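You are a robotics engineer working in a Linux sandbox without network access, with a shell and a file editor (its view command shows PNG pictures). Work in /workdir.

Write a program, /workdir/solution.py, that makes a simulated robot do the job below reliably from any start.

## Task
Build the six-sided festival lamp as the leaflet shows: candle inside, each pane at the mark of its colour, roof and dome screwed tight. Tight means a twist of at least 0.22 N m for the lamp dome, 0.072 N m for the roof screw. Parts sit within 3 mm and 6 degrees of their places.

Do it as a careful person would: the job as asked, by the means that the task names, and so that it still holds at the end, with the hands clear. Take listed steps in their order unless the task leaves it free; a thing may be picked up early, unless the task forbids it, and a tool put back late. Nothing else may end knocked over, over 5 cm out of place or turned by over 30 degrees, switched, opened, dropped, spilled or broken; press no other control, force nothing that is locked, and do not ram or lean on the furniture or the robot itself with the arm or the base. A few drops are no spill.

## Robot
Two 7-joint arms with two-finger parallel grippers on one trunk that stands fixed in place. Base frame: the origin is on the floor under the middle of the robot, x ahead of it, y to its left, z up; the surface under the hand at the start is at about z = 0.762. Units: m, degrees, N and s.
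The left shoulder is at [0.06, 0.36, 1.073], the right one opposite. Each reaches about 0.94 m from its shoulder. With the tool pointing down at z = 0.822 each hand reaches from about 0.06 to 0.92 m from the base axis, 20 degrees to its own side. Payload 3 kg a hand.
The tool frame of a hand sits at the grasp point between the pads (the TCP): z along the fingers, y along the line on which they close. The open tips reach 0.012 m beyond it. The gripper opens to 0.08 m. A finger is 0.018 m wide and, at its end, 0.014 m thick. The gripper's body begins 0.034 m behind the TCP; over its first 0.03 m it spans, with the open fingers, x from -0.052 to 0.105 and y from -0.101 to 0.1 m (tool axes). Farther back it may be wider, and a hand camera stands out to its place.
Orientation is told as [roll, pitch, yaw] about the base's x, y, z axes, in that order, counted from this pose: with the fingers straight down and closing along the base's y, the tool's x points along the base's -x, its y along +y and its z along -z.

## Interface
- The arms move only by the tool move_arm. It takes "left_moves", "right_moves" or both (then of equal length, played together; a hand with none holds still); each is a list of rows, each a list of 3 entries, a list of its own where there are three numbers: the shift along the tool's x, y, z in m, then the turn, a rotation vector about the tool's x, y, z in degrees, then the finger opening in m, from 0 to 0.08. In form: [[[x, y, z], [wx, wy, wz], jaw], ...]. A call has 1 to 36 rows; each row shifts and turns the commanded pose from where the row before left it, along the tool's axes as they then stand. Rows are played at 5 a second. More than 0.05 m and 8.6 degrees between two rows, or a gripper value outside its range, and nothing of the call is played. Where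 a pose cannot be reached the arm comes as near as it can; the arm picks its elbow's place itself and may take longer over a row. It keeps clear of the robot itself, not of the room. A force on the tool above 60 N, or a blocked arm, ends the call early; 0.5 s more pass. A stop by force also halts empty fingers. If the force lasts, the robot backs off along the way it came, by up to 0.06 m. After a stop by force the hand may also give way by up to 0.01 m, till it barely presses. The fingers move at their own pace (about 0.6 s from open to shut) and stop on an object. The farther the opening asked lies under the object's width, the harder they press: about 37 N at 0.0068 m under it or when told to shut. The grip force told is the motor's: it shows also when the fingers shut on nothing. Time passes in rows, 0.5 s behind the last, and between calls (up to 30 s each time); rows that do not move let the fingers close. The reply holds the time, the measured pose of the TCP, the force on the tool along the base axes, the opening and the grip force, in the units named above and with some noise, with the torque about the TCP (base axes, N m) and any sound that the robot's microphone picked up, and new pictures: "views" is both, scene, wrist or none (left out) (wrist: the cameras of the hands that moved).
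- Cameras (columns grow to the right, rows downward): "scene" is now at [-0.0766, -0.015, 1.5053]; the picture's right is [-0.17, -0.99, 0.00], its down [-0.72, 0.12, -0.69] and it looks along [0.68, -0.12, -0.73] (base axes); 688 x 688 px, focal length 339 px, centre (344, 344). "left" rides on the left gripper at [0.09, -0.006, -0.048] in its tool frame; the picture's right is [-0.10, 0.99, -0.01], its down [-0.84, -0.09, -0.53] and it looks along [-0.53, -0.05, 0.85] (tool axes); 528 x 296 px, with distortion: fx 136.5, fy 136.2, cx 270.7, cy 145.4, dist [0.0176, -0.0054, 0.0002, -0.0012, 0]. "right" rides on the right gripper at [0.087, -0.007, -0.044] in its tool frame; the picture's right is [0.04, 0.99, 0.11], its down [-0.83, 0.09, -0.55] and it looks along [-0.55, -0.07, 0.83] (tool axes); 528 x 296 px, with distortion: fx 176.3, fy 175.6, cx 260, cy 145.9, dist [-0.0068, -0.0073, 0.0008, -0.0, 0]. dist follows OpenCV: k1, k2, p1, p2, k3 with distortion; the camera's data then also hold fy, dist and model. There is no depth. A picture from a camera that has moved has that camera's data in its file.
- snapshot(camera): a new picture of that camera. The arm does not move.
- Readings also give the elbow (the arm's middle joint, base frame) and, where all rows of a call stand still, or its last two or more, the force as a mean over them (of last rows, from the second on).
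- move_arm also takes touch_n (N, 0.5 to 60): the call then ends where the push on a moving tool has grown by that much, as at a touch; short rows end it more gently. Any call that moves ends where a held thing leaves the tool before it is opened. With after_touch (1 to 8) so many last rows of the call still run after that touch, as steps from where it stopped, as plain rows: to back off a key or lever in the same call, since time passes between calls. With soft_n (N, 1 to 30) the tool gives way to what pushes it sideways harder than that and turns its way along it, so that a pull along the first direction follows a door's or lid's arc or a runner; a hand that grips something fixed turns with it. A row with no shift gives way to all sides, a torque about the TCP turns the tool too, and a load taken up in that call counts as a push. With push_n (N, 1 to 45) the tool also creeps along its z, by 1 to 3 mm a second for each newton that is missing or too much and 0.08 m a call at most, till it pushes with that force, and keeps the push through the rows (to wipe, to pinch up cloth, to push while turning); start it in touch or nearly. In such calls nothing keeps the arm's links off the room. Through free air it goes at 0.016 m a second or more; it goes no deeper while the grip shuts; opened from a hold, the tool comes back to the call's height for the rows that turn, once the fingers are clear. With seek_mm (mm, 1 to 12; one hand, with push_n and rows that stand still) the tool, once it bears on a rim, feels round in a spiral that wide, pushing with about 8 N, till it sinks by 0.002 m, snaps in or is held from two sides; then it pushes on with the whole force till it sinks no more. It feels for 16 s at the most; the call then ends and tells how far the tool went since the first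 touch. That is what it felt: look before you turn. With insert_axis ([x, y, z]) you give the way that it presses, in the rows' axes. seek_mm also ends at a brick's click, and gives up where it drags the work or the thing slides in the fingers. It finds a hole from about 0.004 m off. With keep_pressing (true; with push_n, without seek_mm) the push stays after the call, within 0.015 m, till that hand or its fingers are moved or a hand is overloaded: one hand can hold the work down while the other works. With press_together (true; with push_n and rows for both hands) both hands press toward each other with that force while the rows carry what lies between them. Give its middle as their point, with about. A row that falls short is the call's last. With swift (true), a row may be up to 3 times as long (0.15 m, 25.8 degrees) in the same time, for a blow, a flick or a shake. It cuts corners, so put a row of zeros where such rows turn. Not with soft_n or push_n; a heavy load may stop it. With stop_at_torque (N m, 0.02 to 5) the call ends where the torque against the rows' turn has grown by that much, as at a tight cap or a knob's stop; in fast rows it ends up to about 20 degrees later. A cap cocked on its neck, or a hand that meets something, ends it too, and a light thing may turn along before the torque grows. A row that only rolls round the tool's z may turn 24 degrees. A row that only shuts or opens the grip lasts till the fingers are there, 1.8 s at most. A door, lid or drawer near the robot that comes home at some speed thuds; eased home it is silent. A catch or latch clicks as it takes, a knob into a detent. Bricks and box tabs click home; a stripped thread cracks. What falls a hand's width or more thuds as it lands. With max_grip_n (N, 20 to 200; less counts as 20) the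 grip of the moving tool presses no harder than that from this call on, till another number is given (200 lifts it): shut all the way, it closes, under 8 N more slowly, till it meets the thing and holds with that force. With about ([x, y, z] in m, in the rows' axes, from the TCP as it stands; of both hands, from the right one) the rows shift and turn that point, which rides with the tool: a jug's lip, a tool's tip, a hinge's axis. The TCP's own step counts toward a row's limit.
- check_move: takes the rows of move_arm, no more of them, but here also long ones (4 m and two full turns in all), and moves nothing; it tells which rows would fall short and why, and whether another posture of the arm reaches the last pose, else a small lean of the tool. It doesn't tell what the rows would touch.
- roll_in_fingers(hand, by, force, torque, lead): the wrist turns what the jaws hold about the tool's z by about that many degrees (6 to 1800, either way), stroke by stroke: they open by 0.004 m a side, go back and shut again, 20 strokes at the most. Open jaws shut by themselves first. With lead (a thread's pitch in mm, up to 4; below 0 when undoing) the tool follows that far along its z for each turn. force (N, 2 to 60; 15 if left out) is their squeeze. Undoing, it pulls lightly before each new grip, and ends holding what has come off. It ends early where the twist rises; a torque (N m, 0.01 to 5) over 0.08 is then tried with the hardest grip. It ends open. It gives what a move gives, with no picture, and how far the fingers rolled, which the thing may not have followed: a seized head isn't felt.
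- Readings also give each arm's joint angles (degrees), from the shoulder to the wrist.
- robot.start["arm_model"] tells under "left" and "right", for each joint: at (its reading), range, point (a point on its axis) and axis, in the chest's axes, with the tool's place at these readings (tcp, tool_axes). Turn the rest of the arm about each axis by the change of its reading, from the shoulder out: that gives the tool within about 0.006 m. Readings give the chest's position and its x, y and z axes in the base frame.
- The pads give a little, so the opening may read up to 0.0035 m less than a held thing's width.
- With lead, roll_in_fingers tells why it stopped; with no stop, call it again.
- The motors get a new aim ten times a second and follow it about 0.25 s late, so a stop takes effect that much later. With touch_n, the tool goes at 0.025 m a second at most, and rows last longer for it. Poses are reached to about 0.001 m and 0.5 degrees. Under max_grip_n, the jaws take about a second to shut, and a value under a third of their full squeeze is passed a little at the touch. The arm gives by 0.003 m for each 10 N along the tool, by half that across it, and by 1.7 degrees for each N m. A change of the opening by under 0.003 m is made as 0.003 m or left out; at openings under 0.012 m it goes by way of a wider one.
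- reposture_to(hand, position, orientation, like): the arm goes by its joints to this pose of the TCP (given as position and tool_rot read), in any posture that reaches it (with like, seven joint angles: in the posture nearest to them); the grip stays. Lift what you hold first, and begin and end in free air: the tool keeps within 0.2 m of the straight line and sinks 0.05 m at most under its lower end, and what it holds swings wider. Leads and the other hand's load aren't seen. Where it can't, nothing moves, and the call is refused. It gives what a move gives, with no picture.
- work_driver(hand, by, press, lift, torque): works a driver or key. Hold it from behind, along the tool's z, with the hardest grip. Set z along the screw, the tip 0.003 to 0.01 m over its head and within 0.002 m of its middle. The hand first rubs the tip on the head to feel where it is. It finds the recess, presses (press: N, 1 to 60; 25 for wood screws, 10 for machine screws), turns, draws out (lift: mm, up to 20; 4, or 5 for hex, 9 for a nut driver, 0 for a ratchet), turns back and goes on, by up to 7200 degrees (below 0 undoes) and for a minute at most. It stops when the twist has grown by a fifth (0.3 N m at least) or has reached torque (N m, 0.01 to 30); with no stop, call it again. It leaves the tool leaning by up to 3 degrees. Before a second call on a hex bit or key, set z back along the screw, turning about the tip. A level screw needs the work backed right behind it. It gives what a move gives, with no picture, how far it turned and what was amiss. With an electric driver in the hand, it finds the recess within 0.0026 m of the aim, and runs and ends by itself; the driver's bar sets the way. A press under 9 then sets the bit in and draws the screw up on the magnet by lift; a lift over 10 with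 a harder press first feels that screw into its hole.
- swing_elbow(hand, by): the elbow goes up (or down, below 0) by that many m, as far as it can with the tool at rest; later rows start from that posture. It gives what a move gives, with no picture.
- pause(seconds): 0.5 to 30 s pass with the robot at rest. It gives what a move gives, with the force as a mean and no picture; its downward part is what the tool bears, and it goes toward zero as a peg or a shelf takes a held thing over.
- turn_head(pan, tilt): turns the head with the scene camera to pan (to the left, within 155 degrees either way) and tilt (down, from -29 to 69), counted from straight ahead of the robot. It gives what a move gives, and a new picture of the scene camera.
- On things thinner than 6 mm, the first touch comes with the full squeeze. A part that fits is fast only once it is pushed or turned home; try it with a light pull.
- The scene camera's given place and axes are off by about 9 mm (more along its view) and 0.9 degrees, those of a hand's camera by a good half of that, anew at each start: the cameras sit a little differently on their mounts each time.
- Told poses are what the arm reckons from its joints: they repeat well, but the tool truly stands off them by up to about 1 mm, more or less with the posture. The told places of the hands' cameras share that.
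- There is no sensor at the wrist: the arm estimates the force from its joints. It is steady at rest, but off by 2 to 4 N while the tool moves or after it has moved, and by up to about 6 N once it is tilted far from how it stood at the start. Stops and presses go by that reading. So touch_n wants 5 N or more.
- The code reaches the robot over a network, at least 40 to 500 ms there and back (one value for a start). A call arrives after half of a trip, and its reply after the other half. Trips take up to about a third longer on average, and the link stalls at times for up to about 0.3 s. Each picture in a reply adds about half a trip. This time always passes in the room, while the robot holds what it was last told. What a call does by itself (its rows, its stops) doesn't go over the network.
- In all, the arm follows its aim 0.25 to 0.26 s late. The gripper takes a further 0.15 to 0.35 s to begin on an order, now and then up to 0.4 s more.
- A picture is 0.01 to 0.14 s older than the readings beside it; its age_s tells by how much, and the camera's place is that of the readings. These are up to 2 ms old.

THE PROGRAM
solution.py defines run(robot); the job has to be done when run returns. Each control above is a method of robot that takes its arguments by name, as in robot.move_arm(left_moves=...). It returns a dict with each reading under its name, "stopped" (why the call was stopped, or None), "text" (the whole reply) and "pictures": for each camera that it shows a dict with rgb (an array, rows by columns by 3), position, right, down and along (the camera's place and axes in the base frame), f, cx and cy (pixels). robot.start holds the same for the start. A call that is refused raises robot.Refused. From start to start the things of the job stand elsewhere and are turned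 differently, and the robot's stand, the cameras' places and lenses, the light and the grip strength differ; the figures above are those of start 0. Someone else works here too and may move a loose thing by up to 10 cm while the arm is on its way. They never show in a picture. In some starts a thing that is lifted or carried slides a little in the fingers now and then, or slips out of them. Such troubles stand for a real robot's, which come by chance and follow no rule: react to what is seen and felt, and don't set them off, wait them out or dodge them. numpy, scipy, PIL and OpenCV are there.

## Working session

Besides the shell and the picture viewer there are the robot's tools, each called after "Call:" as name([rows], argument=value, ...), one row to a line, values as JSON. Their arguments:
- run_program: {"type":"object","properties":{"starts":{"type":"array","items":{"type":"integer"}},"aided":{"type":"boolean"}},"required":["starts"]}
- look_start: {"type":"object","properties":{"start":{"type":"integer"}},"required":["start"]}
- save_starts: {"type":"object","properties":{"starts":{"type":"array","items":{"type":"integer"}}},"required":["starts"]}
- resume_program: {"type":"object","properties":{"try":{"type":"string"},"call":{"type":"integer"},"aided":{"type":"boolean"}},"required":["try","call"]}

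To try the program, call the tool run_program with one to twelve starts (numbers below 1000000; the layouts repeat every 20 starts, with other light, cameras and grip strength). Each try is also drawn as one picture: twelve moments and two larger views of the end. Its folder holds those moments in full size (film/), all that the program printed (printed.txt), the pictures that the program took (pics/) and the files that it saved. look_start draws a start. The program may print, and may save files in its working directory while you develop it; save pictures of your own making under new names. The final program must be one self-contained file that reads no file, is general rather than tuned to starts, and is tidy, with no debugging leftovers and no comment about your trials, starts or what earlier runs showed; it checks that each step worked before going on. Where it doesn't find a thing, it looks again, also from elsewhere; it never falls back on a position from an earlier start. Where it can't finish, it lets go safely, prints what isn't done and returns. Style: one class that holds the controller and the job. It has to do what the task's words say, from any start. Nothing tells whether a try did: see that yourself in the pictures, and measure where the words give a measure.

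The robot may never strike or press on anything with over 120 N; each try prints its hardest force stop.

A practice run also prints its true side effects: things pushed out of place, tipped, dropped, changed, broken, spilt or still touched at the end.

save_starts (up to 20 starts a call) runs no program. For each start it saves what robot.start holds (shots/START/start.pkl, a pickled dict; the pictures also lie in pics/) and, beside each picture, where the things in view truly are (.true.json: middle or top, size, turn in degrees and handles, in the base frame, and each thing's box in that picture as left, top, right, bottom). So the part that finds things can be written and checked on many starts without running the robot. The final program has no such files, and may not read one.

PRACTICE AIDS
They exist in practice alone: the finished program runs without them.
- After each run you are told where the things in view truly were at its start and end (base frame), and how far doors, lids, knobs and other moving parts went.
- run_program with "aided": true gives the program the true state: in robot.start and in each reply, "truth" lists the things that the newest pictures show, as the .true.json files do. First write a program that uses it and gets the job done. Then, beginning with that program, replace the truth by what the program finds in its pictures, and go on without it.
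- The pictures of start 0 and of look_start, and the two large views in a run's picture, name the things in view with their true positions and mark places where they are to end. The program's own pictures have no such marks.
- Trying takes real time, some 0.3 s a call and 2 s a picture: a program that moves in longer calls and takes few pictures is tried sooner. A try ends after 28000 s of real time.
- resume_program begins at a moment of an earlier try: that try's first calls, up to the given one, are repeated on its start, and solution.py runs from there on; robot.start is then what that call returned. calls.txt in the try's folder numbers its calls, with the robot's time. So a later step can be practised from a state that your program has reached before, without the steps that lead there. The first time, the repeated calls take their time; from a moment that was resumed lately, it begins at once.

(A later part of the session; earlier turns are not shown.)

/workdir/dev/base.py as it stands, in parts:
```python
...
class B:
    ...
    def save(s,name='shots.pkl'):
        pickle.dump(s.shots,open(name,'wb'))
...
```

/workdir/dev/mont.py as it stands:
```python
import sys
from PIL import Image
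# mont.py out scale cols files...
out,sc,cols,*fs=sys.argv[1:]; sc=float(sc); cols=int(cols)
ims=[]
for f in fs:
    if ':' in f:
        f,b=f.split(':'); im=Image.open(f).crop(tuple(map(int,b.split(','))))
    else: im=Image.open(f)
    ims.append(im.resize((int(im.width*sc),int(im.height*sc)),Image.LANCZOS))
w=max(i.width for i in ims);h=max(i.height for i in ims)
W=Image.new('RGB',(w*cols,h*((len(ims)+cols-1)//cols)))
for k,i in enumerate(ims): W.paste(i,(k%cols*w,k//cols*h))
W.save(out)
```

View /workdir/tmp/m311.png

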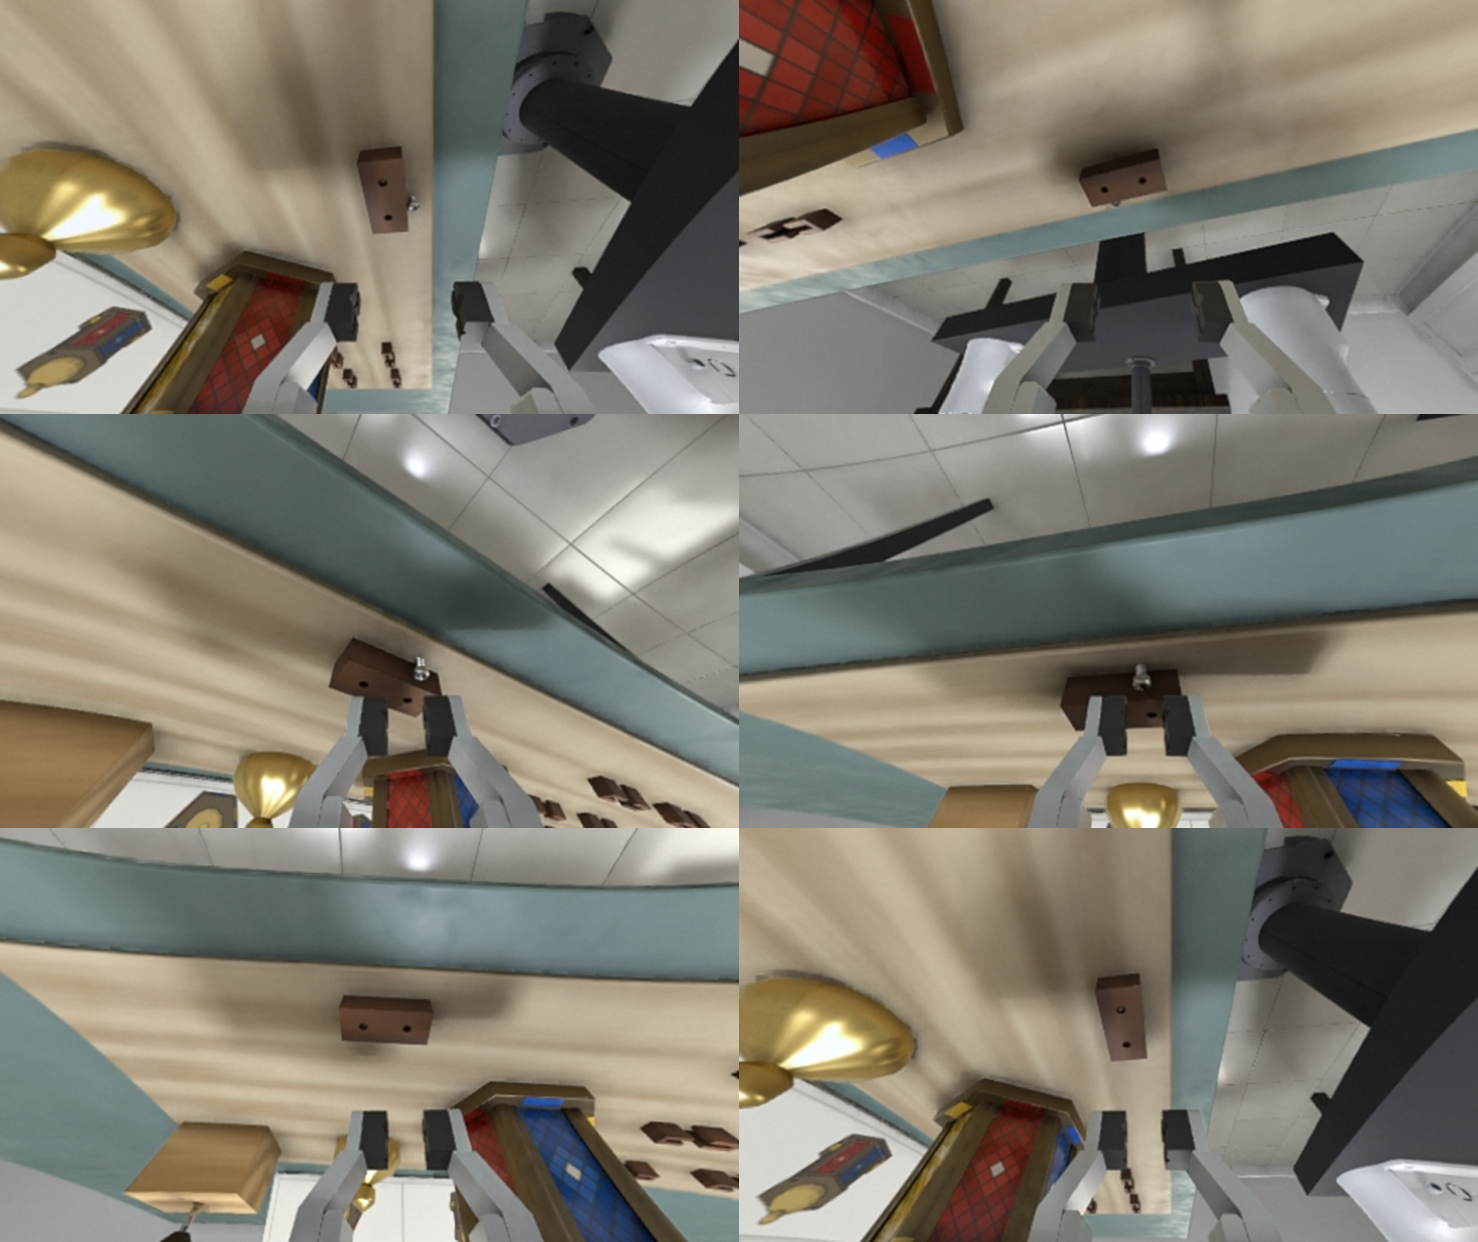

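```bash
cd /workdir && P=runs/078_start311/pics; python dev/mont.py tmp/m311.png 6 3 $P/490_right.png:235,95,315,175 $P/646_right.png:235,95,315,175 $P/644_right.png:235,100,315,180; cmp solution.py runs/078_start311/solution.py && cmp solution.py runs/078_start319/solution.py && echo same; grep -nE "open\(|pickle|truth|\.npy|imread|imwrite|print\(" solution.py; grep -nE "^import|^from|^class|^def " solution.py | head -50; grep -nE "#" solution.py | cut -c1-160
```

```text
same
1347:                print(f"Trouble with {name}: {trouble}")
1356:        print("Not done: " + ", ".join(step[0] for step in steps) if steps else "The lamp is built.")
2:from contextlib import suppress
3:from itertools import cycle, permutations, product
4:from operator import itemgetter
5:from types import SimpleNamespace
7:import cv2
8:import numpy as np
9:from numpy.linalg import inv, norm
10:from scipy.optimize import linear_sum_assignment
11:from scipy.spatial import ConvexHull, cKDTree
12:from scipy.spatial.transform import Rotation
17:def pose(x=0.0, y=0.0, z=0.0, yaw=0.0, pitch=0.0, roll=0.0):
24:def turn(vector, about=(0, 0, 0)):
32:def rotvec(place):
36:def heading(place):
41:def lean(place):
46:def apart(first, second):
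51:def carry(place, points):
58:def unit(vectors):
62:def thinned(rows, count):
66:def spread_out(origin, xs, ys, zs=(0,), yaws=(0,), rests=(np.eye(4),)):
75:def box(xs, ys, zs):
79:def lathe(*profile, sides=32, start=0.0):
85:def patch(xs, ys, z):
89:def shape(solids, marks=(), plain=(), spacing=5.0, core=None):
118:def toppled(model, roll, pitch=0):
188:def across(place, tilt=0):
193:def thing(name, model, tone, **traits):
210:class LampBuilder:
1359:def run(robot):
15:# ---------------------------------------------------------------- geometry
124:# ---------------------------------------------------------------- the kit and the hand
128:# The left shoulder; the sixth joint's place beside and behind the TCP; the middle of the seventh joint's range.
137:# The leaflet's order of the sides: front, back, front right, back left, front left, back right.
139:# Shifts along and across a slot, tried in turn while a pane catches.
174:# Bounds on hue, saturation and brightness (as a share of the picture's median).
183:# In the axes of the frame on its board: the board, the height of the small stands on it, and the leaflet's easel.
197:        # How it is looked for: grid step, turns and heights tried, how much higher it would stand and lie on the lamp,
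198:        # turns that look nearly alike, slack of the fit, least score, viewing distance.
201:        # How it is taken: height of the TCP on it, turns and shifts of the tool, opening, width, grip force,
202:        # how far the hand draws away to see past it, and the least room in which the hand feels its way to it.
204:        # The angles by which it may have toppled, and the slack of the fit and the tool poses that take it then.
250:    # ------------------------------------------------------------ pictures
410:    # ------------------------------------------------------------ finding things
551:    # ------------------------------------------------------------ moving
711:    # ------------------------------------------------------------ looking about
817:        # A thin part is seen end-on, so its distance from the camera is best left as it was taken.
821:        # A hanging pane shows only its edge, and its weight draws it straight down.
916:    # ------------------------------------------------------------ taking and putting
962:            # Fingers that shut beside a part may have toppled it.
1117:    # ------------------------------------------------------------ the job
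1163:            # A pane that catches again may have shifted in the fingers, so it is stood aside and taken afresh.
```

View /workdir/tmp/m311.png

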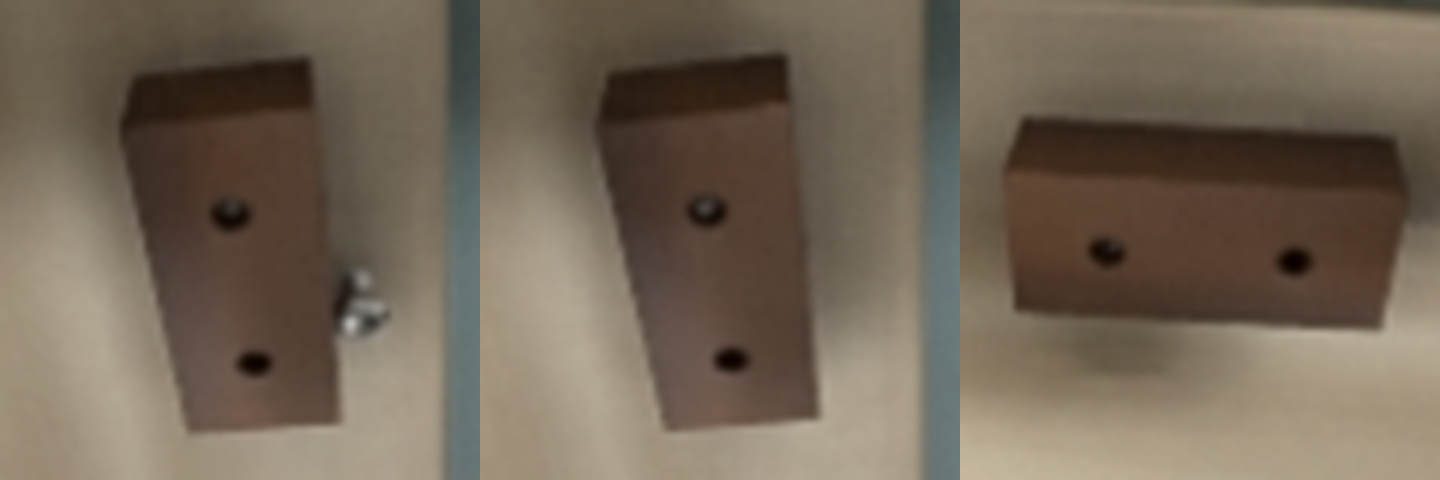

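```bash
cd /workdir && ls runs/078_start310/film; for s in 310 311 312 313 314 315 316 317 318 319; do echo "== $s: $(grep -c Trouble runs/078_start$s/printed.txt) troubles; $(tail -1 runs/078_start$s/printed.txt | cut -c1-60)"; [ $s != 311 ] && grep Trouble runs/078_start$s/printed.txt; done
python - <<'E'
import glob
from PIL import Image, ImageDraw
W=Image.new('RGB',(528*3,296*4))
for k,s in enumerate(range(310,320)):
    fs=sorted(glob.glob(f'/workdir/runs/078_start{s}/pics/*_right.png'),key=lambda f:int(f.split('/')[-1].split('_')[0]))
    im=Image.open(fs[-1]).convert('RGB'); ImageDraw.Draw(im).text((6,6),str(s),fill=(255,255,0))
    W.paste(im,(k%3*528,k//3*296))
W.save('/workdir/tmp/ends.png')
E
```

```text
00_0s.png
01_46s.png
02_71s.png
03_120s.png
04_181s.png
05_228s.png
06_316s.png
07_396s.png
08_549s.png
09_788s.png
10_877s.png
11_1035s.png
== 310: 1 troubles; The lamp is built.
Trouble with pane 5: the red pane slipped out of the fingers
== 311: 19 troubles; Not done: starting screw 2, tightening screw 1, tightening s
== 312: 0 troubles; The lamp is built.
== 313: 0 troubles; The lamp is built.
== 314: 0 troubles; The lamp is built.
== 315: 1 troubles; The lamp is built.
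Trouble with starting screw 2: the screw isn't where it was seen
== 316: 0 troubles; The lamp is built.
== 317: 0 troubles; The lamp is built.
== 318: 1 troubles; The lamp is built.
Trouble with pane 3: the red pane slipped out of the fingers
== 319: 0 troubles; The lamp is built.
```

View /workdir/tmp/ends.png

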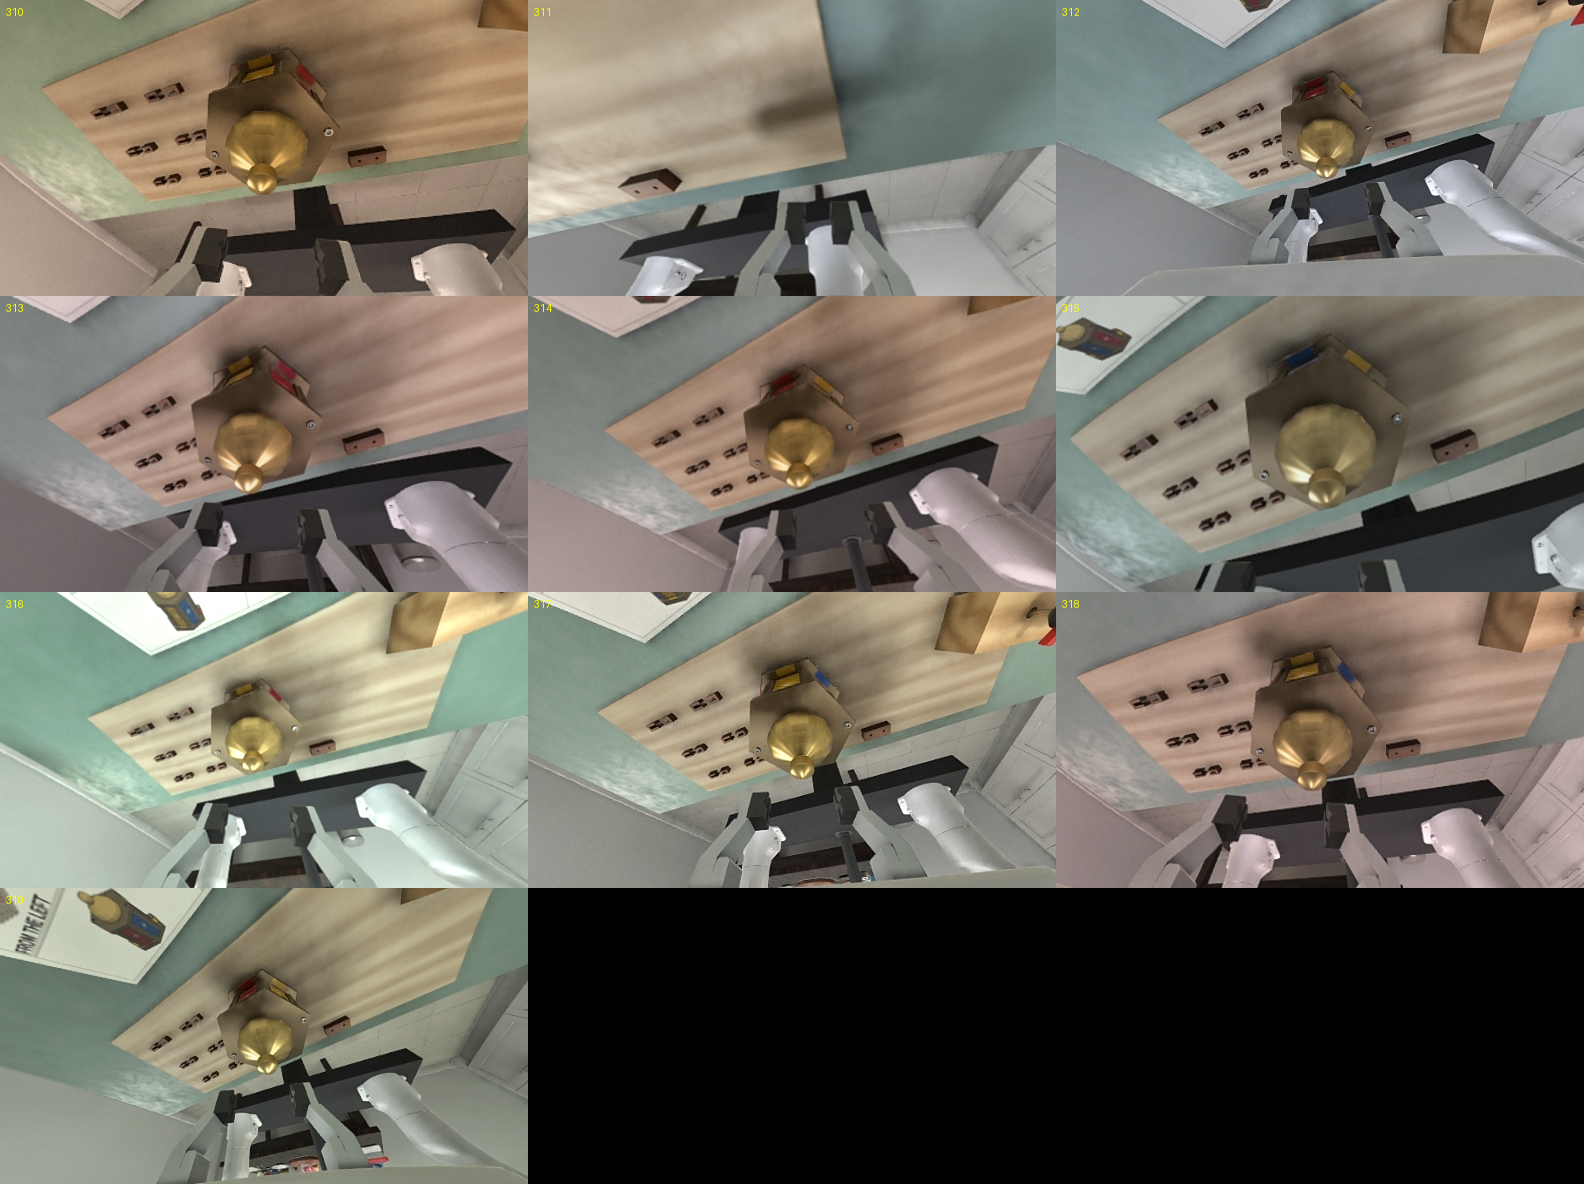

